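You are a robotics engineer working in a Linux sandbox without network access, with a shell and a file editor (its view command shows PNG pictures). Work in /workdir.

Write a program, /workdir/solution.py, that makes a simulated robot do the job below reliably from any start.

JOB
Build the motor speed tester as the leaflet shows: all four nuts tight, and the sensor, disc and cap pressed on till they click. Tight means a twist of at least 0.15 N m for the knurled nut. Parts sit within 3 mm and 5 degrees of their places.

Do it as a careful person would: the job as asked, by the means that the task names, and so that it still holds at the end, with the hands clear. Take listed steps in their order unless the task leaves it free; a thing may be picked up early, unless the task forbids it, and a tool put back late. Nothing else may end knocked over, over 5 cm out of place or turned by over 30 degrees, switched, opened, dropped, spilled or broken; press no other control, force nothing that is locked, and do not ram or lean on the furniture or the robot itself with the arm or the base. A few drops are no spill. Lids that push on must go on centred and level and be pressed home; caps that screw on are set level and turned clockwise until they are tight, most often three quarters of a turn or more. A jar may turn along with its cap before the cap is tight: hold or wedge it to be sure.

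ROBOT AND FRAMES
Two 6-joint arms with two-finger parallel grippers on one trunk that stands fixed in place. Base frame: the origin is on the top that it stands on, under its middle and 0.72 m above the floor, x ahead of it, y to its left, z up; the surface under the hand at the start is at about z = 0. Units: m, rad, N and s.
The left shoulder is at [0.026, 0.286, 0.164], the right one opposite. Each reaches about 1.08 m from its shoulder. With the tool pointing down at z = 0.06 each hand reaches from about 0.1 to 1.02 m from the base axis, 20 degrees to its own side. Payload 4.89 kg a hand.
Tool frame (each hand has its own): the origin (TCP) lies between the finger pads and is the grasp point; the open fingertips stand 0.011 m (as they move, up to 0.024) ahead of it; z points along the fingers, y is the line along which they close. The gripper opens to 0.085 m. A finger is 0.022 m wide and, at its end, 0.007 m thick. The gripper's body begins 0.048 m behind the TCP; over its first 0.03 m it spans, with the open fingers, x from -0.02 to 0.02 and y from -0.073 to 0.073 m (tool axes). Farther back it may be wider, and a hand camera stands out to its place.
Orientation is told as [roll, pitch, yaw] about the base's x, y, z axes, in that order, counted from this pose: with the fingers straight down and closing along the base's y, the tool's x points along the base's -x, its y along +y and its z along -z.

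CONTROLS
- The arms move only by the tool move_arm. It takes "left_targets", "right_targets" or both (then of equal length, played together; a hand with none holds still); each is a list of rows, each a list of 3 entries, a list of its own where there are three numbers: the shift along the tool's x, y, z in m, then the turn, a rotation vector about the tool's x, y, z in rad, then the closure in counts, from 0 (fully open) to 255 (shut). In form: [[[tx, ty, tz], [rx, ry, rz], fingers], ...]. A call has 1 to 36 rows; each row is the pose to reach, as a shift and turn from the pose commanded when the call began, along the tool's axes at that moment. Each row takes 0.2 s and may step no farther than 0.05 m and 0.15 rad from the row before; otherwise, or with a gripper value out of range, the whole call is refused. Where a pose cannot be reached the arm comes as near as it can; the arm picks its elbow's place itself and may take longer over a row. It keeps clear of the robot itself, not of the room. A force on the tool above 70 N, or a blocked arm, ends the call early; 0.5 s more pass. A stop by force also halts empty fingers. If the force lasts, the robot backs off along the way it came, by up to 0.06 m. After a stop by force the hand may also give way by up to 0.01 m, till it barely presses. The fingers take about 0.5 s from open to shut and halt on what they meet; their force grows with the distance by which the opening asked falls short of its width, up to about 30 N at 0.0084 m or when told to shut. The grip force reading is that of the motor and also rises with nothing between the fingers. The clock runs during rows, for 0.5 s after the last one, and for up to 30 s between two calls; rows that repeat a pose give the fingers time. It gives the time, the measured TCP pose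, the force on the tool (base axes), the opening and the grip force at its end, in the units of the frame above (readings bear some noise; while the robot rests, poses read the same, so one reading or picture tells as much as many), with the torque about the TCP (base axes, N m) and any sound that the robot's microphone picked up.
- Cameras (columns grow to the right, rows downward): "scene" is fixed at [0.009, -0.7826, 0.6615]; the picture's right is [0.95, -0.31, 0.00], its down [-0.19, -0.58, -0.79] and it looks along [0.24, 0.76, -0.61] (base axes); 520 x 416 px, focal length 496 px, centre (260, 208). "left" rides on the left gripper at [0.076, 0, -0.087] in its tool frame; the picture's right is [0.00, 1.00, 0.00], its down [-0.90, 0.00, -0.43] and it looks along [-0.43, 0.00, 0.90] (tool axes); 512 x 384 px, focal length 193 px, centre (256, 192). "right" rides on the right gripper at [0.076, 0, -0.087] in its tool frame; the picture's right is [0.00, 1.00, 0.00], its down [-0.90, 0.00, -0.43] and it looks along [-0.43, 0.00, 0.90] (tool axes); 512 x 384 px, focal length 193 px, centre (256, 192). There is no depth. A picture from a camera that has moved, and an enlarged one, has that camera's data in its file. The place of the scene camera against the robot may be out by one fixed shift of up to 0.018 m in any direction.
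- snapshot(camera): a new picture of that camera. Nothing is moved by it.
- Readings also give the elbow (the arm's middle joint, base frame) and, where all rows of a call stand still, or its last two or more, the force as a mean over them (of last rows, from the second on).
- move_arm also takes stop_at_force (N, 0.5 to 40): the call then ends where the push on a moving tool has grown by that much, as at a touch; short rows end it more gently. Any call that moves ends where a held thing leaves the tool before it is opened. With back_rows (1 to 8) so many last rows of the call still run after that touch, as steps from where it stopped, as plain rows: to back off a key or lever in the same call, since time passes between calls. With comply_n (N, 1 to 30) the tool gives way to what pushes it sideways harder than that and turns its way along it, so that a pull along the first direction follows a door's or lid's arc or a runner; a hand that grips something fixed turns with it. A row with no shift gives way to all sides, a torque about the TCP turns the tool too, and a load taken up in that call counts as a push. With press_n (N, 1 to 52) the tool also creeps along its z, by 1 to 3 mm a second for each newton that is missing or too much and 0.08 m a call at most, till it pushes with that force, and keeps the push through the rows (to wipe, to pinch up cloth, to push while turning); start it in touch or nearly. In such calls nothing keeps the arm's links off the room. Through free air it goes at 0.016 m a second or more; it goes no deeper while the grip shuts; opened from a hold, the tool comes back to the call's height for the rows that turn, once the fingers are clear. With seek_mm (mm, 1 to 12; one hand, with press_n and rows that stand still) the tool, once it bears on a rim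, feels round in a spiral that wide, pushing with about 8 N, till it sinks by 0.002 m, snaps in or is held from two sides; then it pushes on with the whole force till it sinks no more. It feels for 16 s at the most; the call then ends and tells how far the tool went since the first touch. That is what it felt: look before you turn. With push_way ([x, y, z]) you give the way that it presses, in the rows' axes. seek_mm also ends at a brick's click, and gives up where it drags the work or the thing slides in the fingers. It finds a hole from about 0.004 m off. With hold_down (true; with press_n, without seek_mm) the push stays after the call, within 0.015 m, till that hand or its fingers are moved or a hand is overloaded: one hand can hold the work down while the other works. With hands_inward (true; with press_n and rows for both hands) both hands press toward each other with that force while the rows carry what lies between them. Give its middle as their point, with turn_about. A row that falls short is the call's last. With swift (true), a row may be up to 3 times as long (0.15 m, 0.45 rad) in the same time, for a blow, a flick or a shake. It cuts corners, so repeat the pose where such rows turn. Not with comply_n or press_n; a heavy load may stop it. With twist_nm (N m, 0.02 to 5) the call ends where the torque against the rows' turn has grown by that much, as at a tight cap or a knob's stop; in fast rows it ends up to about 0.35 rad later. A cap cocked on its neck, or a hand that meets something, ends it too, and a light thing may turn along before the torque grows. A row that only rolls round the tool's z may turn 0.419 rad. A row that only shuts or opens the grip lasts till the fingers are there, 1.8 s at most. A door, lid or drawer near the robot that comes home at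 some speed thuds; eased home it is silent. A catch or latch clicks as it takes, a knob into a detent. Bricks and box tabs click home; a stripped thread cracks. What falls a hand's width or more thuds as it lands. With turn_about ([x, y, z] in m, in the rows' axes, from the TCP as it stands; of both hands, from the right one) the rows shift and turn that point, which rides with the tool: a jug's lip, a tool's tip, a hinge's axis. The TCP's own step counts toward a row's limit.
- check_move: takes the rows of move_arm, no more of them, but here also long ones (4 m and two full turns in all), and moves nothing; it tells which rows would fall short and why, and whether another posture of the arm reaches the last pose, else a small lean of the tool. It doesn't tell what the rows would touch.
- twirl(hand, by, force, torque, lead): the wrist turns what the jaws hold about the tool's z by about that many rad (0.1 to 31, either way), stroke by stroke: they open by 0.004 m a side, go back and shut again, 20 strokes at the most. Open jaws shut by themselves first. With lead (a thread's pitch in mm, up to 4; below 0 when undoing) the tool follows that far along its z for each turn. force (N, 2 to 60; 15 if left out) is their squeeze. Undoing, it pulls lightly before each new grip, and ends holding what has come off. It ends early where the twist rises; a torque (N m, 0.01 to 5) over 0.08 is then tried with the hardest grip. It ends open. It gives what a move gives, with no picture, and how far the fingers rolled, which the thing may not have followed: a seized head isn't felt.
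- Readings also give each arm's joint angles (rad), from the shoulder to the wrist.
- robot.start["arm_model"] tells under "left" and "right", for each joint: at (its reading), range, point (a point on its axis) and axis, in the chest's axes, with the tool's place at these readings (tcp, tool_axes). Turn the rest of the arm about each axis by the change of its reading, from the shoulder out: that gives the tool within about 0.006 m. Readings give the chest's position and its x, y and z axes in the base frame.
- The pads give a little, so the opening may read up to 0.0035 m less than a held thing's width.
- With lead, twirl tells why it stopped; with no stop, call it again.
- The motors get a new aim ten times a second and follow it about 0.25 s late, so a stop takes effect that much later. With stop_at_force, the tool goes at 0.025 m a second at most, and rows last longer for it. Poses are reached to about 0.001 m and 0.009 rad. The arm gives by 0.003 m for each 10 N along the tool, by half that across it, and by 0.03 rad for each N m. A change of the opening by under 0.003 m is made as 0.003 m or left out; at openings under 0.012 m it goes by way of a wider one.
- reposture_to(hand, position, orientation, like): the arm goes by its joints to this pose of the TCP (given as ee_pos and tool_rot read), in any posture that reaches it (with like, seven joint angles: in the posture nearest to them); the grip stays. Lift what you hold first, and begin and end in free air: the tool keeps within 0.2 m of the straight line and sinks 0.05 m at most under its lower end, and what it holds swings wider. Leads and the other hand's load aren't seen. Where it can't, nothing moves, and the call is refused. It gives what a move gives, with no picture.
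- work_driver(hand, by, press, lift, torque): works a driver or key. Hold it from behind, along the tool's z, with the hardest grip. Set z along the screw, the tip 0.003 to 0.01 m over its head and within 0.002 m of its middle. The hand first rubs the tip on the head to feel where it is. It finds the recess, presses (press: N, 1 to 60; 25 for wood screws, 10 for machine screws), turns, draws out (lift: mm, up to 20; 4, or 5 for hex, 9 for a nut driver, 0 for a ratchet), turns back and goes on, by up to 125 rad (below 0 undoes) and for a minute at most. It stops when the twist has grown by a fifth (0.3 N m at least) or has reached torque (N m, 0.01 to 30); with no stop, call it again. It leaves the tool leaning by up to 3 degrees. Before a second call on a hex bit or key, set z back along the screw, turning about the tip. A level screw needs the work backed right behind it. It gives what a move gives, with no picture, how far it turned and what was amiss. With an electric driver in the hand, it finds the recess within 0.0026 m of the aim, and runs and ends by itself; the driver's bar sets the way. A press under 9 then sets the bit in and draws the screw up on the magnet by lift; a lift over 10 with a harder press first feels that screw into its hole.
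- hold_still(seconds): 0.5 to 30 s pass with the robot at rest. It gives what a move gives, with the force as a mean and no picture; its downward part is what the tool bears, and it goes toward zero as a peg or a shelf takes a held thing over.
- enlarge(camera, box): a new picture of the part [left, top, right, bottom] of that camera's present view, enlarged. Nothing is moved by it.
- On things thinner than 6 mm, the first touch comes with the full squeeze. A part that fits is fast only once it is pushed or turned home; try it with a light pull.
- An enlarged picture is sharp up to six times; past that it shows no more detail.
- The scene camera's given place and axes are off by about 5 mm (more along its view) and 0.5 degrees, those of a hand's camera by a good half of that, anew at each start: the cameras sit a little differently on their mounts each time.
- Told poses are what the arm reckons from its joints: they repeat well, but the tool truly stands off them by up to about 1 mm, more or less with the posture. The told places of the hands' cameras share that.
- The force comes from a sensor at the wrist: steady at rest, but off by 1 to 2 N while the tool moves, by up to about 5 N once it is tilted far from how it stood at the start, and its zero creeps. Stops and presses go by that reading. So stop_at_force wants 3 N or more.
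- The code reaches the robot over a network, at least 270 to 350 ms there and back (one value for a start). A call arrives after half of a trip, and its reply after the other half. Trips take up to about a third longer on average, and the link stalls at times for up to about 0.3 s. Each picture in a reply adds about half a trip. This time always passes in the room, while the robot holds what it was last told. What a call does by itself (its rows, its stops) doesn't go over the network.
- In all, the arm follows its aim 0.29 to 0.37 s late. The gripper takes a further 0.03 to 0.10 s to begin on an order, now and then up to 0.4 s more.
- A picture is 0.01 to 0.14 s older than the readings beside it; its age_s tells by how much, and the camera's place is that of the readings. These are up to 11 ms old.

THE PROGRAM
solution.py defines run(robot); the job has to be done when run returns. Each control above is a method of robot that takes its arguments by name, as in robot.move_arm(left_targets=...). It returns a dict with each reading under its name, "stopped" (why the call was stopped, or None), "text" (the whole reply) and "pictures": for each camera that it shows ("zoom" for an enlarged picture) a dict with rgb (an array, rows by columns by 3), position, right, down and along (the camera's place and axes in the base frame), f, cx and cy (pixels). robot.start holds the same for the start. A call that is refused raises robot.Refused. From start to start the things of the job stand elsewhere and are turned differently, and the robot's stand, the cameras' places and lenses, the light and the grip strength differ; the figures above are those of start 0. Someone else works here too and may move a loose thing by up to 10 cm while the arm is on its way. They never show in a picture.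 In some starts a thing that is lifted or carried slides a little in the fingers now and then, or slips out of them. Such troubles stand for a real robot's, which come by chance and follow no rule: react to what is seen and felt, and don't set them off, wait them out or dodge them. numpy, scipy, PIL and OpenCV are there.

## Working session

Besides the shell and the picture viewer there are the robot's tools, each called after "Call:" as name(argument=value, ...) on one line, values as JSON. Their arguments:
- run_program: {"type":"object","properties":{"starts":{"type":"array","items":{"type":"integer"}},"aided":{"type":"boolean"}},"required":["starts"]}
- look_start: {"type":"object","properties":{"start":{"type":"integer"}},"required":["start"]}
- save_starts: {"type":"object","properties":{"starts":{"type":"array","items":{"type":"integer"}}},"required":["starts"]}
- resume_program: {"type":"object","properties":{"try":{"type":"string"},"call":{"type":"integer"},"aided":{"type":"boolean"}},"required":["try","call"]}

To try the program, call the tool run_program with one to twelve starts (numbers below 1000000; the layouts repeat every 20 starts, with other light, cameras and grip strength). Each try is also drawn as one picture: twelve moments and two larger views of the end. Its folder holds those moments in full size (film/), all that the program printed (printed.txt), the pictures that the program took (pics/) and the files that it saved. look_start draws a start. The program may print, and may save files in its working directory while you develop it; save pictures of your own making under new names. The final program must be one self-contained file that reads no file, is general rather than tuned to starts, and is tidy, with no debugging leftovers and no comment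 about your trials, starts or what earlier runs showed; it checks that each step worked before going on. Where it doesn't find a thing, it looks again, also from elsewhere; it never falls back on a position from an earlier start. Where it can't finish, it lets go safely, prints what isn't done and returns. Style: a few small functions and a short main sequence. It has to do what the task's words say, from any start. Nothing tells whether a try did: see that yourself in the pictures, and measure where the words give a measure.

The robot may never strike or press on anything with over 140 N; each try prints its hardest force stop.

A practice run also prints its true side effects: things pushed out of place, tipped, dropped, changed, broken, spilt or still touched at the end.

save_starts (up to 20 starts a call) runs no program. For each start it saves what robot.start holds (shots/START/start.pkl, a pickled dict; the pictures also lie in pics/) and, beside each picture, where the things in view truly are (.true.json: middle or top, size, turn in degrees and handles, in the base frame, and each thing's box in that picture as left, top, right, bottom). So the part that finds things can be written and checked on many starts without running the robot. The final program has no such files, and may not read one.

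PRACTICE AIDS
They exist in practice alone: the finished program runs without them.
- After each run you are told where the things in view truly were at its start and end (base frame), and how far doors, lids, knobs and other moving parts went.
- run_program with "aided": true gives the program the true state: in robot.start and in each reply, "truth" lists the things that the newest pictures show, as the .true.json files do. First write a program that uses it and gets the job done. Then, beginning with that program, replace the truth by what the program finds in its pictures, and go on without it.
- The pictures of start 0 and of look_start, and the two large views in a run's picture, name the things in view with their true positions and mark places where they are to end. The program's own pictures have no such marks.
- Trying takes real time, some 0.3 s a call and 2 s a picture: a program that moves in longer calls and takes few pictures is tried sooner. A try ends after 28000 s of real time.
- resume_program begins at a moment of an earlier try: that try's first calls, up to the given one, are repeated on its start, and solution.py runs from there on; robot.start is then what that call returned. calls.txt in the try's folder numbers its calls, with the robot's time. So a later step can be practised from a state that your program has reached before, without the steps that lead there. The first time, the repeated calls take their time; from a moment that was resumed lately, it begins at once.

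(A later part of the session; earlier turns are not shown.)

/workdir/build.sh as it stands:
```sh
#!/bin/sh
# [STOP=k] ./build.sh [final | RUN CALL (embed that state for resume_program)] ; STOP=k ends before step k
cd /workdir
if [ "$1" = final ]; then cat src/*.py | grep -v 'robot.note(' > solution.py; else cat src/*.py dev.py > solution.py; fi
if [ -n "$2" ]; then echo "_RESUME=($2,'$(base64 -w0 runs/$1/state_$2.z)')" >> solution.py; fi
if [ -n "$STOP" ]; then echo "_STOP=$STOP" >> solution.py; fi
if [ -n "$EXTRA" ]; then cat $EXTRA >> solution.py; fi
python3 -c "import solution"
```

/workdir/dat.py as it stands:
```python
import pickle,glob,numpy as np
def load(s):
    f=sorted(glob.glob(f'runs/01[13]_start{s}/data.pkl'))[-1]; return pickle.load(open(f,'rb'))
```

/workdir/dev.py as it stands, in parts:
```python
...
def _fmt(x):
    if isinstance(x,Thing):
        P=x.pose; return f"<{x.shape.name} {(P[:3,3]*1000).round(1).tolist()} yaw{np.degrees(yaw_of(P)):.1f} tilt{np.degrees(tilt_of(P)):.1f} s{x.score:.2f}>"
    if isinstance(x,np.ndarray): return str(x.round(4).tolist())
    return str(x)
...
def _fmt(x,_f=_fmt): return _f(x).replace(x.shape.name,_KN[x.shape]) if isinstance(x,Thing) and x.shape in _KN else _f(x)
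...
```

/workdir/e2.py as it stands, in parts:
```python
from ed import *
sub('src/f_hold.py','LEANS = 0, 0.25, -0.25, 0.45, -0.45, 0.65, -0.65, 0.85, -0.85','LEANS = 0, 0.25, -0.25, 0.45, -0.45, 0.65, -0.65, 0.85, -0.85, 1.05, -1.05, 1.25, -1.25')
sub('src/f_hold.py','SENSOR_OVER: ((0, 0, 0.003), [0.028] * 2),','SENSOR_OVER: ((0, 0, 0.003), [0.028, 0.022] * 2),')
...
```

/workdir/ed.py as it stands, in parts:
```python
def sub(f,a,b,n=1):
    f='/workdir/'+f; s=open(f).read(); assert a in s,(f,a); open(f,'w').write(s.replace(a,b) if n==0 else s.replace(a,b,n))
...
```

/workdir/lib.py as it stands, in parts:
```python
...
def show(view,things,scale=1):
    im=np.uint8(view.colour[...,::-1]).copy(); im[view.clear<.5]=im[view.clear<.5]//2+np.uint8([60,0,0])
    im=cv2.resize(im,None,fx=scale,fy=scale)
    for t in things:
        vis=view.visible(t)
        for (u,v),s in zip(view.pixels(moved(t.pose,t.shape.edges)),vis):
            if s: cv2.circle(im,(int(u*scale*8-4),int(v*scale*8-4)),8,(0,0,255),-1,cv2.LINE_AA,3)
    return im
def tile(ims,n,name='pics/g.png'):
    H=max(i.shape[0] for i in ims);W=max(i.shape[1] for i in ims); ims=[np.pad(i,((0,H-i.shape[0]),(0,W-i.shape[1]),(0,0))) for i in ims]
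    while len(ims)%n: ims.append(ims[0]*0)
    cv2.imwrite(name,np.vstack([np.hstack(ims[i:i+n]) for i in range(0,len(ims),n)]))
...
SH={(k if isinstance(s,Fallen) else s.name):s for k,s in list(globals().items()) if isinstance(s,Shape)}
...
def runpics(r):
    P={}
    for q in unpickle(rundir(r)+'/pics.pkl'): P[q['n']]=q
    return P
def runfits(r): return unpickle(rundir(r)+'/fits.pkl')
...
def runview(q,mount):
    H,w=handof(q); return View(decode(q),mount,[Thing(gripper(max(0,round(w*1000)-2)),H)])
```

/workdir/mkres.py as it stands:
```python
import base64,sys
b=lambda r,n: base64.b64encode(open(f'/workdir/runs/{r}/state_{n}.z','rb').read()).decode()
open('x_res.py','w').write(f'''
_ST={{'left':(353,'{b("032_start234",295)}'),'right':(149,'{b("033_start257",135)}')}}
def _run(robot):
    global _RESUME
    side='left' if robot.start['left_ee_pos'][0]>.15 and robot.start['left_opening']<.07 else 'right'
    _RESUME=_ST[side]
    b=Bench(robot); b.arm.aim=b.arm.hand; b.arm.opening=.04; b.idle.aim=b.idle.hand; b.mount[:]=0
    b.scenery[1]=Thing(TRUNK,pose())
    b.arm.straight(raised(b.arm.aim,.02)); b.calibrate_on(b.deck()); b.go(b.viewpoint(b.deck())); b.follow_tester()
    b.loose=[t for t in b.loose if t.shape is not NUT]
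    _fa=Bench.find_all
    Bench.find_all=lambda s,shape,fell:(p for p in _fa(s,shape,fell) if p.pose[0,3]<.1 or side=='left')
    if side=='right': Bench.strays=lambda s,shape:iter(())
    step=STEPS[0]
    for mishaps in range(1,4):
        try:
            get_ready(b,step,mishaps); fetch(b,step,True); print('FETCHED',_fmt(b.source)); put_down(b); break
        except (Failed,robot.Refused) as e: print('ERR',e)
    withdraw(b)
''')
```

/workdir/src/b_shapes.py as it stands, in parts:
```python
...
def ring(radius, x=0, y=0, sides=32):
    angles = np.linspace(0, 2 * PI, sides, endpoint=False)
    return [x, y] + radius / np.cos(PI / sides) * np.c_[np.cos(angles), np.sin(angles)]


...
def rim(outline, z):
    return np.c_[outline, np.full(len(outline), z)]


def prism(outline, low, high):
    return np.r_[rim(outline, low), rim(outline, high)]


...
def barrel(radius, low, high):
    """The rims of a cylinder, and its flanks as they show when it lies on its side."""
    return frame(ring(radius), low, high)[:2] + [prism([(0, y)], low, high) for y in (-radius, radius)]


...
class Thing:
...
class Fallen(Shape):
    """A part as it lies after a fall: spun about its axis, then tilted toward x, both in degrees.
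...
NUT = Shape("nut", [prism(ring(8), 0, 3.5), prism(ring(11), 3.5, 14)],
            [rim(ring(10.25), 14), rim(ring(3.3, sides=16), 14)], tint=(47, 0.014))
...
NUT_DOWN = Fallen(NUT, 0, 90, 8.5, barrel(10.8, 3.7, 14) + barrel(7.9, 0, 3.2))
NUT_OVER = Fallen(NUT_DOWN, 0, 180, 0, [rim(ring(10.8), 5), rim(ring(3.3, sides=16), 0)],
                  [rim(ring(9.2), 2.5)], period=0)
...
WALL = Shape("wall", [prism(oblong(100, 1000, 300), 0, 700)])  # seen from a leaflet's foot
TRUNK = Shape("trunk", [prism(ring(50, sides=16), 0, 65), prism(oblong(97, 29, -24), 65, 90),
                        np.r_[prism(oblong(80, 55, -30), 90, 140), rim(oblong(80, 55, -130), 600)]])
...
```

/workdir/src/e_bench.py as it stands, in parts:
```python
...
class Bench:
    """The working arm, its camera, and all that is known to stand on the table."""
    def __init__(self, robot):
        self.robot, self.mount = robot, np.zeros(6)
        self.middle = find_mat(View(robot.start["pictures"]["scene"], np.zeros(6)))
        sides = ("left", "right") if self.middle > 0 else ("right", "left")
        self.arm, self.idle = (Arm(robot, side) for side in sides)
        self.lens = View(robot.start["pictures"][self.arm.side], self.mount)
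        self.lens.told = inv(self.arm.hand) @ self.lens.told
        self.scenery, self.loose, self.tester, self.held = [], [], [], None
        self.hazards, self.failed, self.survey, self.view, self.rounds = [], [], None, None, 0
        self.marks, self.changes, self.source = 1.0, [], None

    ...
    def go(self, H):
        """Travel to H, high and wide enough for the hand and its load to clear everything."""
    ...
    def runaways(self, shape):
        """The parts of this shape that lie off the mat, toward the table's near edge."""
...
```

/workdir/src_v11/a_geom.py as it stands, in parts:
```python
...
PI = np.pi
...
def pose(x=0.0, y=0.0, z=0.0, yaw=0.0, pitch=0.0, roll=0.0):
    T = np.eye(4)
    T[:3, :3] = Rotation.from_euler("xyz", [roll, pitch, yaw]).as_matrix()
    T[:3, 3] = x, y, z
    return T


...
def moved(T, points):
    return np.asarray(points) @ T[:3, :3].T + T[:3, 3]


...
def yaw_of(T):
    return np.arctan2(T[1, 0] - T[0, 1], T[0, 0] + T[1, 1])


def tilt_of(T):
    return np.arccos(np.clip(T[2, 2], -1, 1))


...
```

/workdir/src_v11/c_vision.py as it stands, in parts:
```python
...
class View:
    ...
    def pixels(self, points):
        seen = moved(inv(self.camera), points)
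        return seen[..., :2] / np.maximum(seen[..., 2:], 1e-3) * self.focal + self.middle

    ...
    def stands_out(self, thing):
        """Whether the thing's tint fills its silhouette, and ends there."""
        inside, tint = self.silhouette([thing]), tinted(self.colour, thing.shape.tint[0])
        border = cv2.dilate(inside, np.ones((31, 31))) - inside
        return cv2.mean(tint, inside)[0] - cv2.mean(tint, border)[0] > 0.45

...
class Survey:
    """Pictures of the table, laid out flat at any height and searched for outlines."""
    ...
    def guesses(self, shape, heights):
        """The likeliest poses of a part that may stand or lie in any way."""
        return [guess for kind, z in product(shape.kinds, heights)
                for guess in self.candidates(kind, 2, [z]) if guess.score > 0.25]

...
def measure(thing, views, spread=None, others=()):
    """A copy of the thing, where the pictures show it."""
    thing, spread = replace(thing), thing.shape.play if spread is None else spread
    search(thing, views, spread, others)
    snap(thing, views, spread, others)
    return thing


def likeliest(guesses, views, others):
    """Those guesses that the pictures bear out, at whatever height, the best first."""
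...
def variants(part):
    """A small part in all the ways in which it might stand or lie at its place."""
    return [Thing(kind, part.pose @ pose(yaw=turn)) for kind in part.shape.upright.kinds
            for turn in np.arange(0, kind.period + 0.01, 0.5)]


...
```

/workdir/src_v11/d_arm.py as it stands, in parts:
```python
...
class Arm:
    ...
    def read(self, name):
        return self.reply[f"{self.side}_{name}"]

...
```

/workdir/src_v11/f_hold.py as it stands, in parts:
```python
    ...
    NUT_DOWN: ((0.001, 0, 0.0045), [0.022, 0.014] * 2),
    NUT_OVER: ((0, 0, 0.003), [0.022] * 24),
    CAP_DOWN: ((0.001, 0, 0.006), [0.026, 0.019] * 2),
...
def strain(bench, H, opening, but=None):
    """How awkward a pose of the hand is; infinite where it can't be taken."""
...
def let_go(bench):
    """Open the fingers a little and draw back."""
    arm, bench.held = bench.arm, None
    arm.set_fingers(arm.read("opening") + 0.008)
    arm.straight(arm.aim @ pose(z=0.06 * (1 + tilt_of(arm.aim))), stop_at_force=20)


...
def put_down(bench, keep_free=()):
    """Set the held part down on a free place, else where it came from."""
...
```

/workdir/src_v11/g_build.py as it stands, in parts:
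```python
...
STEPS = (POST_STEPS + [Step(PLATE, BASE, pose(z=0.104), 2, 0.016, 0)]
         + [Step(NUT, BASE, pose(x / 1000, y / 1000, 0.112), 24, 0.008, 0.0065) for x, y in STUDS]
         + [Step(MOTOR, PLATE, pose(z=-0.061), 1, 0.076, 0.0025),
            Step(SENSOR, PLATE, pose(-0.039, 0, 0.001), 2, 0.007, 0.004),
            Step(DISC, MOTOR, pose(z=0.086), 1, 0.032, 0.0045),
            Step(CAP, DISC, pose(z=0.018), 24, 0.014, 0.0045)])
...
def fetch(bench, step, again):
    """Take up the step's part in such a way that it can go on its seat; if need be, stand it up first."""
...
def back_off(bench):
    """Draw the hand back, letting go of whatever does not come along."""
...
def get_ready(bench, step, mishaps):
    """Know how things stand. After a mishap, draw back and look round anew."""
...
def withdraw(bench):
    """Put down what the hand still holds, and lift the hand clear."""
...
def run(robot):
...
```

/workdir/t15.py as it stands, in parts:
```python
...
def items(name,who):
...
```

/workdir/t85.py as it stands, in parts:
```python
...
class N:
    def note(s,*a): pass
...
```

View /workdir/pics/g.png

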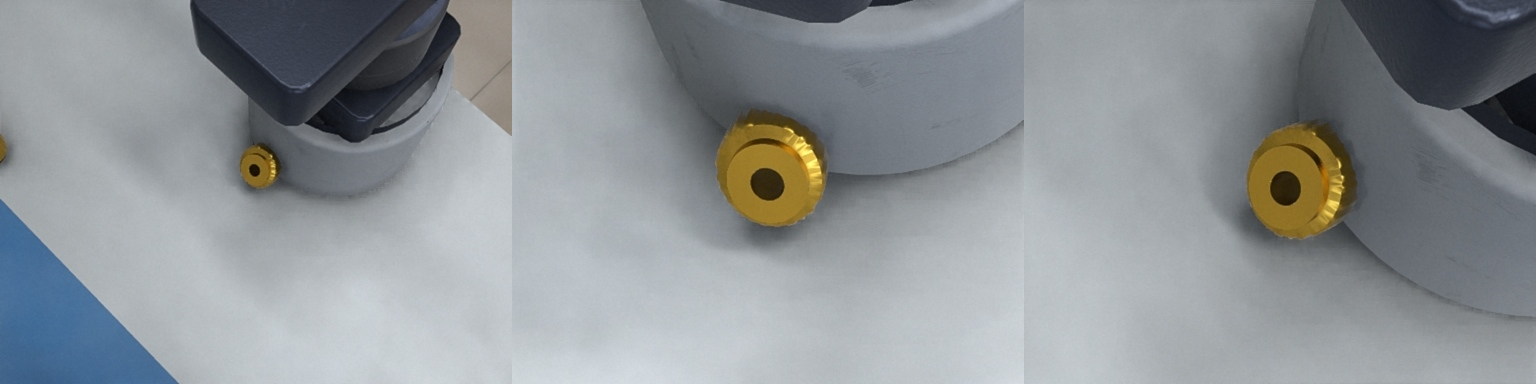

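```bash
cd /workdir && grep -l "robot's body" runs/*/printed.txt | head; for f in $(grep -l "^0.5 0.03" runs/*/printed.txt); do echo $f; cat $f | cut -c1-260; done; grep -h -o "[^|]*robot's body[^|]*" runs/03*/log.txt | sort | uniq -c | head
```

```text
runs/006_start1/printed.txt
runs/025_start113/printed.txt
runs/025_start113/printed.txt
0 0.03 [(-0.15, None), (-0.075, np.float64(0.045), "robot's body"), (0, np.float64(0.09), "robot's body"), (0.075, np.float64(0.045), "robot's body"), (0.15, np.float64(0.03), "robot's body")]
0 0.12 [(-0.15, None), (-0.075, np.float64(0.015), "robot's body"), (0, np.float64(0.075), "robot's body"), (0.075, np.float64(0.015), "robot's body"), (0.15, np.float64(-0.0), "robot's body")]
0 0.25 [(-0.15, None), (-0.075, np.float64(-0.03), "robot's body"), (0, np.float64(0.045), "robot's body"), (0.075, np.float64(-0.03), "robot's body"), (0.15, np.float64(-0.045), "robot's body")]
0.5 0.03 [(-0.15, np.float64(0.21), "robot's body"), (-0.075, np.float64(0.075), "robot's body"), (0, np.float64(0.165), "robot's body"), (0.075, np.float64(0.15), "robot's body"), (0.15, np.float64(0.15), "robot's body")]
0.5 0.12 [(-0.15, None), (-0.075, np.float64(0.045), "robot's body"), (0, np.float64(0.135), "robot's body"), (0.075, np.float64(0.12), "robot's body"), (0.15, np.float64(0.135), "robot's body")]
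0.5 0.25 [(-0.15, None), (-0.075, np.float64(0.015), "robot's body"), (0, np.float64(0.09), "robot's body"), (0.075, np.float64(0.09), "robot's body"), (0.15, np.float64(0.09), "robot's body")]
0.9 0.03 [(-0.15, np.float64(0.195), "robot's body"), (-0.075, np.float64(0.105), "robot's body"), (0, np.float64(0.24), "robot's body"), (0.075, np.float64(0.255), "robot's body"), (0.15, np.float64(0.255), "robot's body")]
0.9 0.12 [(-0.15, None), (-0.075, np.float64(0.075), "robot's body"), (0, np.float64(0.225), "robot's body"), (0.075, np.float64(0.225), "robot's body"), (0.15, np.float64(0.225), "robot's body")]
0.9 0.25 [(-0.15, None), (-0.075, np.float64(0.045), "robot's body"), (0, np.float64(0.18), "robot's body"), (0.075, np.float64(0.18), "robot's body"), (0.15, np.float64(0.18), "robot's body")]
right hand would fall short: row 12, 13, 14, 15, 16, 17, 18, 19, 20, 21, 22, 23, 24, 25, 26, 27, 28, 29, 30 (row 12: the arm would meet the robot's body; short by 0.014 m and 0.0 rad; no clear posture reaches the last pose from here; it does with the tool turn
      1  left hand out of reach, approached as far as the arm can: row 1 (row 1: the arm would meet the robot's body; short by 0.004 m and 0.0 rad) 
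      3  right hand out of reach, approached as far as the arm can: row 1 (row 1: the arm would meet the robot's body; short by 0.003 m and 0.0 rad) 
```

```bash
cd /workdir && python3 - <<'E'
from ed import sub
f='src/b_shapes.py'
sub(f,'prism(ring(50, sides=16), 0, 65)','prism(ring(45), 0, 65)')
sub(f,'''NUT_OVER = Fallen(''','''NUT_PROPPED = Fallen(NUT_DOWN, 0, 125, 8.5, barrel(10.8, 4.5, 13.5) + [rim(ring(r), 0) for r in (7.9, 3.3)])
NUT_OVER = Fallen(''')
sub('src/f_hold.py','''    NUT_OVER: ((''','''    NUT_PROPPED: ((0, 0, 0.006), [0.022] * 2),
    NUT_OVER: ((''')
E
cat > t93.py <<'E'
from lib import *
r='037_start277'; P=runpics(r); m=np.array([0.3,-1.3,-1.6,-0.9,1.1,-4.2])/1000
KN={v:k for k,v in SH.items()}
def f(t): return (KN[t.shape],(t.pose[:3,3]*1000).round(1).tolist(),round(np.degrees(yaw_of(t.pose))),round(t.score,2))
for a,b,c in (220,222,224),(252,254,256),(334,336,338):
    v=runview(P[a],m); g=Survey([v],-.003,.062,(.07,.07)).guesses(NUT,(0.,.012)); fits=likeliest(g,[v],[]); print([f(t) for t in fits[:3]])
    V=[runview(P[n],m) for n in (b,c)]; fits=likeliest(variants(fits[0]),V,[]); print('  ',[f(t) for t in fits[:3]],[w.stands_out(fits[0]) for w in V])
tile([show(w,fits[:1]) for w in V],2)
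E
python3 t93.py
```

```text
[('NUT_PROPPED', [56.5, -5.0, -2.0], -167, np.float64(0.88)), ('NUT_PROPPED', [57.4, -4.2, 0.0], -166, np.float64(0.85)), ('NUT_LEANING', [65.2, 3.8, 15.5], -16, np.float64(0.69))]
   [('NUT_PROPPED', [55.5, -6.2, -4.2], -161, np.float64(0.64)), ('NUT_PROPPED', [55.5, -6.2, -4.2], -161, np.float64(0.63)), ('NUT_PROPPED', [55.4, -6.2, -4.3], -161, np.float64(0.63))] [True, True]
[('NUT_PROPPED', [55.5, -6.3, -4.1], -164, np.float64(0.78)), ('NUT_PROPPED', [57.3, -4.9, 0.0], -161, np.float64(0.75)), ('NUT_LEANING', [64.8, 3.6, 15.1], -16, np.float64(0.67))]
   [('NUT_OVER', [61.8, -4.4, -1.6], -164, np.float64(0.66)), ('NUT_PROPPED', [56.0, -6.3, -3.4], -160, np.float64(0.61)), ('NUT_PROPPED', [56.0, -6.3, -3.3], -160, np.float64(0.59))] [False, False]
[('NUT_PROPPED', [56.8, -5.0, -0.5], -167, np.float64(0.75)), ('NUT_LEANING', [67.6, 6.2, 21.7], -19, np.float64(0.69)), ('NUT_OVER', [64.4, -2.5, 4.6], 0, np.float64(0.69))]
   [('NUT_PROPPED', [60.6, -2.7, 3.1], -46, np.float64(0.63)), ('NUT_LEANING', [56.5, -4.8, -0.5], 12, np.float64(0.62)), ('NUT_LEANING', [56.7, -4.7, -0.2], 12, np.float64(0.62))] [True, True]
```

View /workdir/pics/g.png

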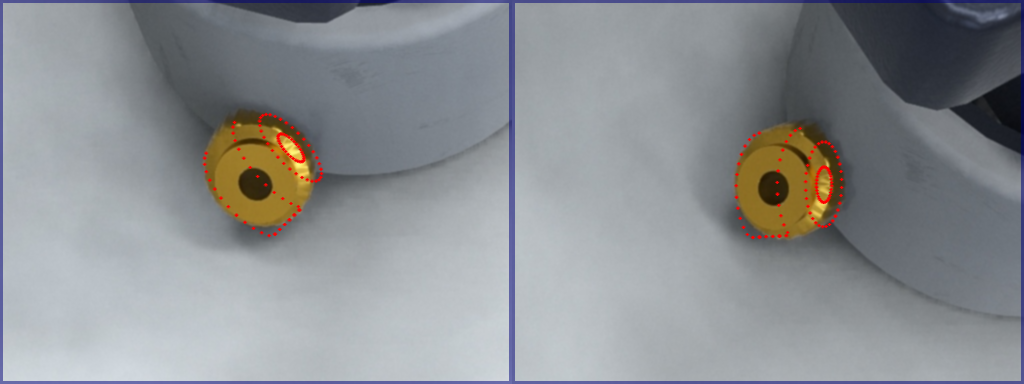

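```bash
cd /workdir && cat > t94.py <<'E'
from lib import *
r='037_start277'; P=runpics(r); m=np.array([0.3,-1.3,-1.6,-0.9,1.1,-4.2])/1000
V=[runview(P[n],m) for n in (222,224,254,256,336,338)]
ims=[]
for v in V:
    t=measure(Thing(NUT_PROPPED,pose(.0567,-.004,0,np.radians(-165))),[v],(.003,.003,0,0,0,.2)); print(t.pose[:3,3],np.degrees(yaw_of(t.pose)),t.score)
    c=v.pixels(moved(t.pose,[0,0,.012])).astype(int); im=show(v,[t],2); ims.append(im[2*c[1]-170:2*c[1]+170,2*c[0]-170:2*c[0]+170])
tile(ims,3)
E
python3 t94.py
```

```text
[ 0.0575 -0.005   0.    ] -160.76821507611393 0.6728971962616822
[ 0.0571 -0.0039  0.    ] -166.15374687203888 0.780952380952381
[ 0.0581 -0.0065  0.    ] -150.08510093636744 0.6111111111111112
[ 0.0572 -0.0042  0.    ] -166.18257101191756 0.7428571428571429
[ 0.0577 -0.0068  0.    ] -148.9121048867919 0.6272727272727273
[ 0.0569 -0.0054  0.    ] -160.9692006601535 0.6095238095238096
```

View /workdir/pics/g.png

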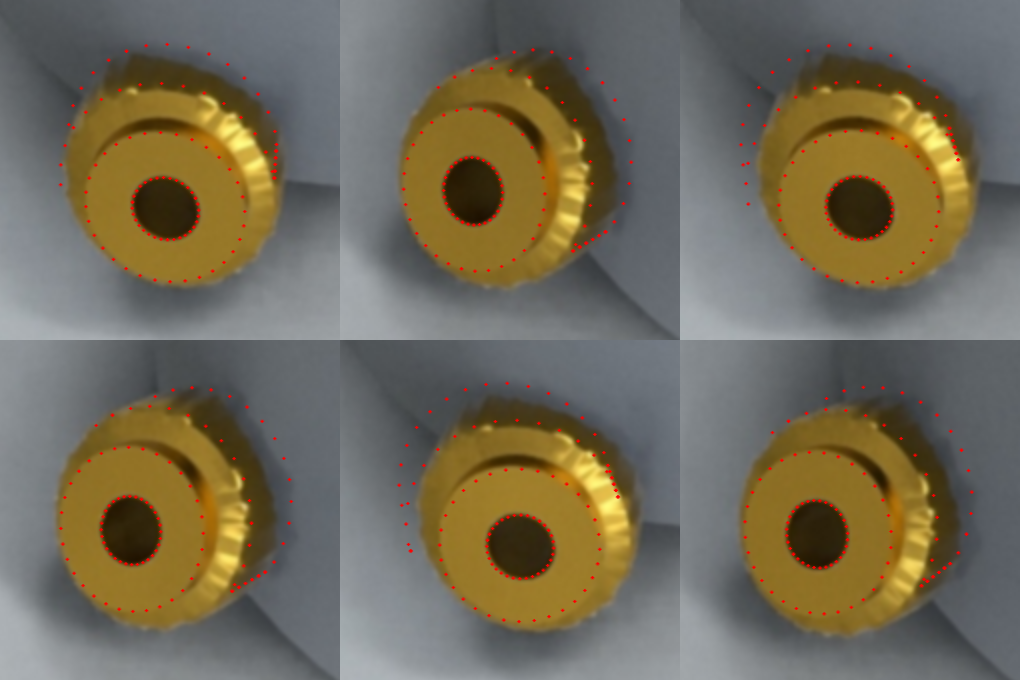

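```bash
cd /workdir && cat > t95.py <<'E'
from lib import *
r='037_start277'; P=runpics(r); m=np.array([0.3,-1.3,-1.6,-0.9,1.1,-4.2])/1000
V=[runview(P[n],m) for n in (222,224,254,256,336,338)]
for R,a,b,c in (10.8,4.5,13.5,7.9),(10.8,4.5,12.5,7.9),(10.8,4,12,8),(11,5,12,8),(10.6,4.5,12.5,8),(10.6,3.7,13,8),(10.4,3.7,14,8):
    K=Fallen(NUT_DOWN,0,125,8.5,barrel(R,a,b)+[rim(ring(r),0) for r in (c,3.3)]); NUT.kinds.pop()
    ts=[measure(Thing(K,pose(.0567,-.004,0,np.radians(y))),V,(.003,.003,.004,.1,.2,.3)) for y in (-165,-180)]
    print(R,a,b,c,[((t.pose[:3,3]*1000).round(1).tolist(),round(np.degrees(yaw_of(t.pose))),round(np.degrees(tilt_of(t.pose@K.lie))),round(t.score,2)) for t in ts])
E
python3 t95.py
```

```text
10.8 4.5 13.5 7.9 [([56.5, -3.8, -5.3], -148, 133, np.float64(0.58)), ([57.1, -4.9, -5.5], -154, 133, np.float64(0.58))]
10.8 4.5 12.5 7.9 [([56.5, -4.8, -5.2], -153, 131, np.float64(0.57)), ([57.1, -4.7, -4.9], -156, 132, np.float64(0.61))]
10.8 4 12 8 [([56.3, -4.1, -5.0], -156, 131, np.float64(0.62)), ([56.3, -4.3, -5.1], -157, 131, np.float64(0.6))]
11 5 12 8 [([56.2, -5.1, -6.4], -156, 132, np.float64(0.59)), ([56.3, -5.0, -6.2], -156, 132, np.float64(0.6))]
10.6 4.5 12.5 8 [([56.9, -5.2, -3.7], -160, 129, np.float64(0.67)), ([57.0, -5.4, -3.8], -160, 129, np.float64(0.67))]
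10.6 3.7 13 8 [([56.8, -5.2, -3.4], -164, 128, np.float64(0.65)), ([56.8, -4.6, -2.8], -162, 128, np.float64(0.64))]
10.4 3.7 14 8 [([57.4, -5.0, -1.6], -165, 127, np.float64(0.61)), ([57.2, -4.5, -1.7], -163, 127, np.float64(0.61))]
```

```bash
cd /workdir && python3 - <<'E'
from ed import sub
sub('src/b_shapes.py','barrel(10.8, 4.5, 13.5) + [rim(ring(r), 0) for r in (7.9, 3.3)]','barrel(10.6, 4.5, 12.5) + [rim(ring(r), 0) for r in (8, 3.3)]')
sub('mkres.py',"if side=='right': Bench.strays=lambda s,shape:iter(())","if side=='right': Bench.find_all=lambda s,shape,fell:filter(None,s.runaways(shape))")
sub('mkres.py',"get_ready(b,step,mishaps); fetch","(get_ready(b,step,mishaps) if mishaps==1 or b.held else back_off(b)); fetch")
E
python3 t93.py; python3 mkres.py; EXTRA=x_res.py ./build.sh && echo ok
```

```text
[('NUT_PROPPED', [57.3, -4.1, 0.0], -167, np.float64(0.92)), ('NUT_PROPPED', [57.5, -3.9, 0.4], -167, np.float64(0.92)), ('NUT_LEANING', [65.2, 3.8, 15.5], -16, np.float64(0.69))]
   [('NUT_PROPPED', [56.2, -5.4, -2.4], -162, np.float64(0.89)), ('NUT_PROPPED', [56.2, -5.5, -2.4], -162, np.float64(0.88)), ('NUT_PROPPED', [56.1, -5.5, -2.6], -162, np.float64(0.88))] [True, True]
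[('NUT_PROPPED', [57.1, -4.0, 0.0], -168, np.float64(0.92)), ('NUT_PROPPED', [58.7, -1.6, 4.1], -173, np.float64(0.83)), ('NUT_LEANING', [64.8, 3.6, 15.1], -16, np.float64(0.67))]
   [('NUT_PROPPED', [56.6, -5.7, -1.9], -161, np.float64(0.84)), ('NUT_PROPPED', [56.6, -5.6, -1.8], -161, np.float64(0.84)), ('NUT_PROPPED', [56.6, -5.7, -1.8], -161, np.float64(0.84))] [True, True]
[('NUT_PROPPED', [57.0, -5.0, 0.0], -164, np.float64(0.88)), ('NUT_PROPPED', [60.6, -0.1, 9.1], -172, np.float64(0.7)), ('NUT_LEANING', [67.6, 6.2, 21.7], -19, np.float64(0.69))]
   [('NUT_PROPPED', [57.3, -5.1, 0.8], -161, np.float64(0.83)), ('NUT_PROPPED', [57.3, -5.1, 0.7], -162, np.float64(0.82)), ('NUT_PROPPED', [57.3, -5.2, 0.6], -161, np.float64(0.82))] [True, True]
ok
```

Call:
resume_program(try="036_start277", call=149)

```text
start 277: the program ran to its end; ended at 577 s after 95 calls; force stops 0; side effects: ts nut2 is still touched; picture: runs/038_start277/film.png
truly, at the start (base frame, m): steel base middle [0.313, -0.152, 0.06], turned 174.0 degrees; square post middle [0.389, 0.042, 0.053], turned -82.0 degrees; square post middle [0.432, 0.049, 0.053], turned -82.0 degrees; square post middle [0.395, -0.001, 0.053], turned -82.0 degrees; square post middle [0.439, 0.005, 0.053], turned -82.0 degrees; top plate middle [0.188, 0.037, 0.008], turned -87.0 degrees; test motor middle [0.406, -0.284, 0.059], turned 95.0 degrees; speed sensor middle [0.412, -0.36, 0.01], turned 132.0 degrees; striped disc middle [0.246, -0.342, 0.009], turned 142.0 degrees; shaft cap middle [0.477, -0.337, 0.01], turned -167.0 degrees; knurled nut middle [0.156, -0.123, 0.007], turned -9.0 degrees; knurled nut middle [0.188, 0.03, 0.007], turned -106.0 degrees; knurled nut middle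 [0.318, -0.052, 0.007], turned 27.0 degrees; speed tester leaflet middle [0.622, -0.135, 0.133], turned -88.0 degrees; peg board middle [0.414, 0.024, 0.013], turned -82.0 degrees; plate rest middle [0.47, -0.1, 0.006], turned -90.0 degrees
truly, at the end (base frame, m): steel base middle [0.313, -0.152, 0.06], turned 174.0 degrees; square post middle [0.231, -0.169, 0.059], turned -96.0 degrees; square post middle [0.395, -0.136, 0.059], turned -96.0 degrees; square post middle [0.235, -0.119, 0.059], turned -96.0 degrees; top plate middle [0.313, -0.152, 0.112], turned 174.0 degrees; test motor middle [0.406, -0.284, 0.059], turned 95.0 degrees; speed sensor middle [0.412, -0.36, 0.01], turned 132.0 degrees; striped disc middle [0.246, -0.342, 0.009], turned 142.0 degrees; shaft cap middle [0.477, -0.337, 0.01], turned -167.0 degrees; knurled nut middle [0.216, 0.144, 0.007], turned -176.0 degrees; knurled nut middle [0.156, -0.123, 0.007], turned -9.0 degrees; knurled nut middle [0.058, -0.003, 0.013], turned -67.0 degrees; knurled nut middle [0.318, -0.052, 0.007], turned 27.0 degrees; peg board middle [0.414, 0.023, 0.013], turned -81.0 degrees; plate rest middle [0.47, -0.1, 0.006], turned -90.0 degrees; orange patch lead middle [0.396, 0.32, 0.002]
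ERR no nut is to be seen within reach
ERR no nut is to be seen within reach
ERR something is in the fingers' way
```

```bash
cd /workdir; grep -n "RUNAWAY\|RECOG\|FAILED" runs/038_start277/log.txt | cut -c1-250; tail -32 runs/038_start277/log.txt | cut -c1-520
```

```text
73:## RUNAWAY <nut [62.0, -3.0, 0.0] yaw0.0 tilt0.0 s0.63> <NUT_OVER [56.0, -5.0, 0.0] yaw0.0 tilt0.0 s0.56> <NUT_LEANING [58.0, -5.0, 0.0] yaw18.9 tilt0.0 s0.50> <NUT_PROPPED [56.0, -5.0, 0.0] yaw-170.5 tilt0.0 s0.36>
83:## RECOG 196 nut [62.0, -3.0] <NUT_PROPPED [56.2, -3.3, 0.0] yaw-166.4 tilt0.0 s0.96> [('NUT_PROPPED', 0.96), ('NUT_PROPPED', 0.95), ('NUT_PROPPED', 0.95)]
84:## FAILED no nut is to be seen within reach
107:## RUNAWAY <nut [60.0, -3.0, 0.0] yaw0.0 tilt0.0 s0.64> <NUT_OVER [54.0, -3.0, 0.0] yaw0.0 tilt0.0 s0.57> <NUT_LEANING [58.0, -5.0, 0.0] yaw18.9 tilt0.0 s0.51> <NUT_PROPPED [56.0, -1.0, 0.0] yaw151.6 tilt0.0 s0.37>
117:## RECOG 216 nut [60.0, -3.0] <NUT_PROPPED [55.9, -2.9, 0.0] yaw-167.1 tilt0.0 s0.96> [('NUT_PROPPED', 0.96), ('NUT_PROPPED', 0.96), ('NUT_PROPPED', 0.96)]
118:## FAILED no nut is to be seen within reach
141:## RUNAWAY <nut [60.0, -3.0, 0.0] yaw0.0 tilt0.0 s0.67> <NUT_OVER [60.0, -3.0, 0.0] yaw0.0 tilt0.0 s0.58> <NUT_LEANING [58.0, -5.0, 0.0] yaw18.9 tilt0.0 s0.54> <NUT_PROPPED [56.0, -3.0, 0.0] yaw170.5 tilt0.0 s0.40>
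151:## RECOG 236 nut [60.0, -3.0] <NUT_PROPPED [58.5, -6.6, 4.0] yaw-164.3 tilt0.0 s0.80> [('NUT_PROPPED', 0.91), ('NUT_PROPPED', 0.91), ('NUT_PROPPED', 0.91)]
162:## FAILED something is in the fingers' way
[228] snapshot {'camera': 'right'} <runaways/look_round/look> cpu=75 rss=256
[229] move_arm {'right_targets': '6 rows last [0.1653, 0.0, 0.113] [-0.0, -0.0, 0.0] 63'} <look_round/go/travel> cpu=76 rss=256
    time: 531.9 | ee_pos: [0.2835, -0.3615, 0.2648] | tool_rot: [0.003, 0.602, 0.0] | force: [1.0, -1.4, 3.3] | wrist_torque: [0.21, -0.08, -0.1] | opening: 0.064 | grip_force: 0.1 | right joints allow a turn about the tool's z of: [3.142, -2.793]
[230] snapshot {'camera': 'right'} <runaways/look_round/look> cpu=76 rss=256
## RUNAWAY <nut [60.0, -3.0, 0.0] yaw0.0 tilt0.0 s0.67> <NUT_OVER [60.0, -3.0, 0.0] yaw0.0 tilt0.0 s0.58> <NUT_LEANING [58.0, -5.0, 0.0] yaw18.9 tilt0.0 s0.54> <NUT_PROPPED [56.0, -3.0, 0.0] yaw170.5 tilt0.0 s0.40>
[231] move_arm {'right_targets': '15 rows last [0.0185, 0.457, 0.1952] [0.444, 0.0, -0.648] 63'} <picture/go/travel> cpu=80 rss=256
    time: 539.8 | ee_pos: [0.1578, 0.0948, 0.1145] | tool_rot: [-0.005, 0.6, 0.784] | force: [-2.3, -1.8, 4.1] | wrist_torque: [0.46, -0.42, 0.03] | opening: 0.064 | grip_force: 0.1 | right joints allow a turn about the tool's z of: [2.793, -3.142]
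[232] enlarge {'camera': 'right', 'box': [165, 42, 349, 214]} <recognise/picture/look> cpu=80 rss=256
[233] move_arm {'right_targets': '12 rows last [0.0712, -0.0276, -0.0059] [-0.308, -0.379, 0.728] 63'} <picture/go/travel> cpu=81 rss=256
    time: 544.9 | ee_pos: [0.1386, 0.0361, 0.1595] | tool_rot: [0.0, 0.201, 0.0] | force: [0.7, -1.2, 2.2] | wrist_torque: [0.19, 0.06, 0.0] | opening: 0.064 | grip_force: 0.1 | right joints allow a turn about the tool's z of: [1.92, -4.014]
[234] enlarge {'camera': 'right', 'box': [182, 98, 267, 162]} <recognise/picture/look> cpu=81 rss=256
[235] move_arm {'right_targets': '10 rows last [-0.0175, -0.1383, 0.0395] [-0.205, 0.391, 0.485] 63'} <picture/go/travel> cpu=81 rss=256
    time: 548.6 | ee_pos: [0.1474, -0.1016, 0.1182] | tool_rot: [-0.002, 0.601, -0.524] | force: [2.5, 0.0, 2.4] | wrist_torque: [-0.09, 0.16, 0.16] | opening: 0.064 | grip_force: 0.0 | right joints allow a turn about the tool's z of: [2.094, -3.84]
[236] enlarge {'camera': 'right', 'box': [251, 100, 336, 164]} <recognise/picture/look> cpu=81 rss=256
## RECOG 236 nut [60.0, -3.0] <NUT_PROPPED [58.5, -6.6, 4.0] yaw-164.3 tilt0.0 s0.80> [('NUT_PROPPED', 0.91), ('NUT_PROPPED', 0.91), ('NUT_PROPPED', 0.91)]
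[237] move_arm {'right_targets': '14 rows last [0.0173, 0.1249, 0.0455] [0.59, 0.425, -0.545] 147'} <grasp/go/travel> cpu=90 rss=257
    time: 561.3 | ee_pos: [0.1752, 0.0263, 0.09] | tool_rot: [-0.002, 1.052, 0.272] | force: [-0.7, -2.4, 5.2] | wrist_torque: [0.36, -0.56, -0.26] | opening: 0.0361 | grip_force: 0.1 | right joints allow a turn about the tool's z of: [2.793, -3.316]
[238] move_arm {'right_targets': '3 rows last [-0.0001, -0.0, 0.075] [-0.0, -0.0, 0.0] 147'} <pick/grasp/straight> cpu=90 rss=257
    time: 562.8 | ee_pos: [0.1123, 0.0088, 0.0519] | tool_rot: [-0.002, 1.05, 0.271] | force: [-0.4, -1.4, 4.9] | wrist_torque: [0.29, -0.5, -0.15] | opening: 0.0361 | grip_force: 0.1 | right joints allow a turn about the tool's z of: [2.618, -3.316]
[239] enlarge {'camera': 'right', 'box': [213, 171, 299, 235]} <grasp/spot/look> cpu=90 rss=257
## M grasp [239] <NUT_PROPPED [60.4, -4.5, 4.0] yaw-158.2 tilt0.0 s0.69> d [-2.4, -1.5, 0.0] [0.0, 0.0, 6.2]
[240] move_arm {'right_targets': '2 rows last [-0.001, 0.0065, 0.0081] [0.093, 0.0, -0.054] 147'} <pick/grasp/straight> cpu=90 rss=257
    time: 564.8 | ee_pos: [0.1047, 0.0134, 0.0471] | tool_rot: [0.0, 1.051, 0.377] | force: [-0.9, -2.0, 5.9] | wrist_torque: [0.43, -0.65, -0.2] | opening: 0.0361 | grip_force: 0.1 | right joints allow a turn about the tool's z of: [2.793, -3.316]
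[241] move_arm {'right_targets': '2 rows last [0.0001, -0.0, 0.035] [0.0, 0.0, -0.0] 147', 'stop_at_force': 6} <pick/grasp/straight> cpu=90 rss=257
    time: 566.7 | ee_pos: [0.0834, 0.005, 0.0345] | tool_rot: [0.0, 1.051, 0.377] | force: [-0.8, -2.0, 5.2] | wrist_torque: [0.4, -0.55, -0.22] | opening: 0.0361 | grip_force: 0.1 | right hand out of reach, approached as far as the arm can: row 1 (row 1: the arm would meet the robot's body; short by 0.009 m and 0.0 rad) | right joints allow a turn about the tool's z of: [1.047, 0.0]
## FAILED something is in the fingers' way
[242] move_arm {'right_targets': '2 rows last [0.0, 0.0, -0.0] [0.0, 0.0, -0.0] 123'} <back_off/let_go/set_fingers> cpu=90 rss=257
    time: 568.2 | ee_pos: [0.0835, 0.0049, 0.0345] | tool_rot: [0.0, 1.051, 0.375] | force: [-1.3, -1.9, 5.5] | mean force: [-1.06, -1.97, 5.33] | wrist_torque: [0.41, -0.62, -0.19] | opening: 0.044 | grip_force: 0.1 | right joints allow a turn about the tool's z of: [1.047, 0.0]
[243] move_arm {'right_targets': '5 rows last [0.0, 0.0, -0.1231] [-0.0, -0.0, 0.0] 123', 'stop_at_force': 20} <back_off/let_go/straight> cpu=90 rss=257
    time: 574.3 | ee_pos: [0.1829, 0.044, 0.0955] | tool_rot: [0.0, 1.051, 0.377] | force: [-1.5, -2.3, 5.2] | wrist_torque: [0.42, -0.6, -0.23] | opening: 0.044 | grip_force: 0.1 | right joints allow a turn about the tool's z of: [2.793, -3.142]
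[244] move_arm {'right_targets': '6 rows last [0.1601, 0.0, -0.0916] [0.0, -0.0, -0.0] 123'} <_run/withdraw/straight> cpu=90 rss=257
    time: 576.4 | ee_pos: [0.1822, 0.0437, 0.2803] | tool_rot: [0.0, 1.049, 0.377] | force: [-0.9, -1.6, 5.2] | wrist_torque: [0.36, -0.54, -0.17] | opening: 0.044 | grip_force: 0.0 | right joints allow a turn about the tool's z of: [2.793, -3.142]
```

```bash
cd /workdir && cat > t96.py <<'E'
from lib import *
KN={v:k for k,v in SH.items()}
def f(t): return (KN[t.shape],round(np.degrees(yaw_of(t.pose))),round(float(t.score),2))
from multiprocessing import Pool
def job(run):
    r=run[5:]; out=[]
    try: L=open(run+'/log.txt').read()
    except: return out
    C=re.findall(r'## RECOG (\d+) nut \[.*?\] <(\w+) \[(.*?)\] yaw(\S+) tilt\S+ s(\S+)>',L)
    if not C: return out
    P=runpics(r); m=[x for x in runfits(r) if x['mount'].any()][-1]['mount']
    for n,k,p,y,s in C[:4]:
        n=int(n); t=Thing(SH[k],pose(*np.array(eval(p))/1000,np.radians(float(y))))
        if n-2 not in P or n not in P: continue
        fits=likeliest(variants(t),[runview(P[n-2],m),runview(P[n],m)],[])
        pr=[x for x in fits if x.shape is NUT_PROPPED]
        out.append((r,n,k,s,fits and f(fits[0]),pr and f(pr[0])))
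    return out
with Pool(4) as p:
    for o in p.imap(job,sorted(glob.glob('runs/02[7-9]*')+glob.glob('runs/03[0-3]*'))):
        for x in o: print(*x,flush=True)
E
nproc; timeout 400 python3 t96.py
cat > x_strip.py <<'E'

def _run(robot):
    b=Bench(robot); dice=np.random.default_rng(int(robot.start['pictures']['scene']['rgb'].sum())%99991)
    get_ready(b,STEPS[0],0); _fa=Bench.find_all
    step=STEPS[-1] if dice.random()<.3 else STEPS[5]
    fetch(b,step,False)
    for _ in range(400):
        x,y=dice.uniform(-.02,.04),b.middle+dice.uniform(-.42,.42)
        if abs(y)<.1 or abs(abs(y)-.286)<.15: continue
        H=pose(x,y,.035,dice.uniform(-PI,PI),dice.choice([0,1.0,1.0,1.0]))
        if strain(b,H,.04)<2: break
    b.go(H); robot.note('DROPPED',step.shape.name,H[:3,3],tilt_of(H)); print('dropped',step.shape.name,H[:3,3].round(3)); let_go(b)
    if step.shape is NUT: Bench.find_all=lambda s,shape,fell:filter(None,s.runaways(shape))
    for mishaps in range(1,3):
        try:
            get_ready(b,step,mishaps); fetch(b,step,True); print('FETCHED',_fmt(b.source)); put_down(b); break
        except (Failed,robot.Refused) as e: print('ERR',e)
    withdraw(b)
E
EXTRA=x_strip.py ./build.sh && echo ok
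```

```text
2
027_start141 308 nut 0.98 ('nut', 0, 0.99) []
027_start141 381 nut 1.00 ('nut', 0, 1.0) []
027_start141 405 nut 0.85 ('nut', 0, 0.86) []
027_start141 473 NUT_LEANING 0.78 ('NUT_OVER', 122, 0.88) []
027_start146 229 nut 1.00 ('nut', 0, 1.0) []
027_start146 271 nut 0.70 ('nut', 0, 0.71) []
027_start146 308 nut 0.92 ('nut', 0, 0.92) []
027_start146 332 nut 0.95 ('nut', 0, 0.88) []
027_start149 347 nut 0.86 ('NUT_OVER', 0, 0.94) []
027_start149 415 NUT_LEANING 0.67 ('nut', 40, 0.84) []
027_start149 497 NUT_LEANING 0.65 ('nut', 64, 0.83) []
027_start149 564 nut 0.62 ('NUT_OVER', 0, 0.72) []
027_start150 79 nut 1.00 ('nut', 0, 0.53) []
027_start150 249 nut 1.00 ('nut', 0, 0.99) []
027_start150 376 nut 1.00 ('nut', 0, 1.0) []
027_start150 411 nut 0.93 ('nut', 0, 0.91) []
027_start152 329 nut 1.00 ('nut', 0, 1.0) []
027_start152 382 nut 0.99 ('nut', 0, 1.0) []
027_start152 495 nut 0.98 ('nut', 0, 0.99) []
027_start153 417 nut 0.97 ('nut', 0, 0.99) []
027_start153 441 nut 0.97 ('nut', 0, 0.99) []
027_start153 490 NUT_OVER 0.60 ('NUT_OVER', 0, 0.74) ('NUT_PROPPED', 17, 0.45)
027_start153 678 NUT_LEANING 0.60 ('NUT_DOWN', 150, 0.81) ('NUT_PROPPED', 79, 0.58)
027_start154 265 nut 1.00 ('nut', 0, 1.0) []
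027_start154 350 nut 1.00 ('nut', 0, 1.0) []
027_start154 374 nut 1.00 ('nut', 0, 0.98) []
027_start154 499 NUT_OVER 0.66 ('NUT_OVER', 0, 0.9) ('NUT_PROPPED', 48, 0.48)
027_start157 210 nut 1.00 ('nut', 0, 1.0) []
027_start157 252 nut 0.94 ('nut', 0, 0.92) []
027_start157 314 NUT_OVER 0.60 ('nut', 0, 0.6) ('NUT_PROPPED', -7, 0.48)
027_start159 225 nut 0.88 ('NUT_OVER', 0, 0.91) []
027_start159 314 nut 1.00 ('nut', 0, 0.99) []
028_start160 245 nut 0.99 ('nut', 0, 0.99) []
028_start160 296 nut 0.93 ('nut', 0, 0.95) []
028_start164 234 nut 0.93 ('NUT_OVER', 0, 0.97) []
028_start166 198 nut 0.95 ('nut', 0, 0.95) []
028_start166 279 nut 0.91 ('nut', 0, 0.91) []
028_start170 79 nut 1.00 ('nut', 0, 0.53) []
028_start170 313 nut 0.98 ('nut', 0, 0.98) []
028_start170 347 nut 0.97 ('nut', 0, 0.96) []
028_start170 426 nut 0.85 ('NUT_OVER', 0, 0.87) []
028_start174 263 nut 0.96 ('NUT_OVER', 0, 0.96) []
030_start183 167 nut 0.97 ('NUT_OVER', 0, 0.99) []
030_start183 223 nut 0.92 ('nut', 0, 0.93) []
030_start187 198 nut 0.95 ('nut', 0, 0.95) []
030_start189 218 nut 0.94 ('NUT_OVER', 0, 0.97) []
030_start191 223 nut 1.00 ('nut', 0, 1.0) []
030_start191 254 nut 0.94 ('nut', 0, 0.94) []
030_start191 301 nut 0.95 ('nut', 0, 0.93) []
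030_start193 142 nut 0.90 ('NUT_OVER', 0, 0.93) []
030_start193 223 nut 0.87 ('NUT_OVER', 0, 0.87) []
030_start195 245 nut 0.96 ('NUT_OVER', 0, 0.99) []
030_start195 331 NUT_OVER 0.62 ('NUT_OVER', 0, 0.72) ('NUT_PROPPED', -37, 0.48)
030_start195 366 NUT_OVER 0.69 ('NUT_OVER', 0, 0.68) ('NUT_PROPPED', 15, 0.5)
030_start195 430 NUT_OVER 0.62 ('NUT_OVER', 0, 0.66) ('NUT_PROPPED', 21, 0.51)
030_start196 172 nut 0.95 ('nut', 0, 0.95) ('NUT_PROPPED', 108, 0.54)
030_start196 217 nut 0.96 ('NUT_OVER', 0, 0.91) []
031_start200 48 nut 0.99 ('nut', 0, 0.98) []
031_start200 189 nut 0.99 ('nut', 0, 0.99) []
031_start202 165 nut 1.00 ('nut', 0, 1.0) []
031_start203 173 nut 0.96 ('nut', 0, 0.93) []
031_start203 179 nut 0.94 ('nut', 0, 0.92) []
031_start203 187 nut 0.81 ('NUT_OVER', 0, 0.82) []
031_start207 165 nut 0.96 ('nut', 0, 0.96) ('NUT_PROPPED', -37, 0.58)
031_start207 171 nut 0.91 ('nut', 0, 0.91) ('NUT_PROPPED', -50, 0.55)
031_start208 169 nut 0.99 ('nut', 0, 0.99) ('NUT_PROPPED', -158, 0.57)
031_start208 208 nut 0.97 ('nut', 0, 0.95) ('NUT_PROPPED', -39, 0.52)
031_start209 218 nut 0.99 ('nut', 0, 0.99) []
031_start213 234 nut 0.96 ('nut', 0, 0.95) ('NUT_PROPPED', 174, 0.55)
031_start214 197 NUT_OVER 0.78 ('nut', 0, 0.74) ('NUT_PROPPED', -169, 0.46)
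031_start214 203 NUT_OVER 0.67 ('nut', 0, 0.69) ('NUT_PROPPED', -170, 0.49)
031_start216 187 nut 0.95 ('nut', 0, 0.96) ('NUT_PROPPED', -160, 0.5)
031_start216 195 nut 0.91 ('NUT_OVER', 0, 0.94) []
032_start221 205 nut 1.00 ('nut', 0, 1.0) []
032_start221 314 nut 0.88 ('nut', 0, 0.86) []
032_start222 215 nut 0.90 ('nut', 0, 0.91) []
032_start226 245 nut 0.95 ('nut', 0, 0.95) []
032_start226 276 nut 0.93 ('NUT_OVER', 0, 0.97) []
032_start230 79 nut 1.00 ('nut', 0, 0.56) []
032_start230 283 nut 0.96 ('NUT_OVER', 0, 0.94) []
032_start232 250 nut 0.91 ('NUT_OVER', 0, 0.9) []
032_start232 270 nut 0.87 ('NUT_OVER', 0, 0.9) []
032_start234 188 nut 0.95 ('nut', 0, 0.94) []
032_start234 272 nut 0.96 ('NUT_OVER', 0, 0.96) []
032_start235 251 nut 0.97 ('NUT_OVER', 0, 0.97) []
032_start236 144 nut 0.94 ('NUT_OVER', 0, 0.96) []
032_start239 333 NUT_DOWN 0.84 ('NUT_DOWN', 146, 0.85) ('NUT_PROPPED', 149, 0.62)
033_start240 248 nut 0.96 ('NUT_OVER', 0, 0.94) []
033_start243 194 nut 0.97 ('nut', 0, 0.96) []
033_start243 230 NUT_OVER 0.63 ('NUT_OVER', 0, 0.65) ('NUT_PROPPED', 55, 0.5)
033_start243 250 NUT_DOWN 0.78 ('NUT_DOWN', -60, 0.76) ('NUT_PROPPED', 13, 0.62)
033_start243 295 nut 0.94 ('nut', 0, 0.97) []
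033_start244 281 nut 0.89 ('nut', 0, 0.94) []
033_start247 219 nut 0.88 ('NUT_OVER', 0, 0.85) []
033_start247 248 nut 0.89 ('NUT_OVER', 0, 0.87) []
033_start247 268 nut 0.93 ('NUT_OVER', 0, 0.93) []
033_start247 288 nut 0.95 ('nut', 0, 0.98) []
033_start249 256 nut 0.91 ('nut', 0, 0.93) []
033_start251 140 nut 0.91 ('nut', 0, 0.91) []
033_start251 221 nut 0.91 ('NUT_OVER', 0, 0.9) []
033_start253 194 nut 0.90 ('NUT_OVER', 0, 0.91) []
033_start253 225 nut 0.89 ('nut', 0, 0.88) []
033_start257 218 nut 0.87 ('NUT_OVER', 0, 0.88) []
ok
```

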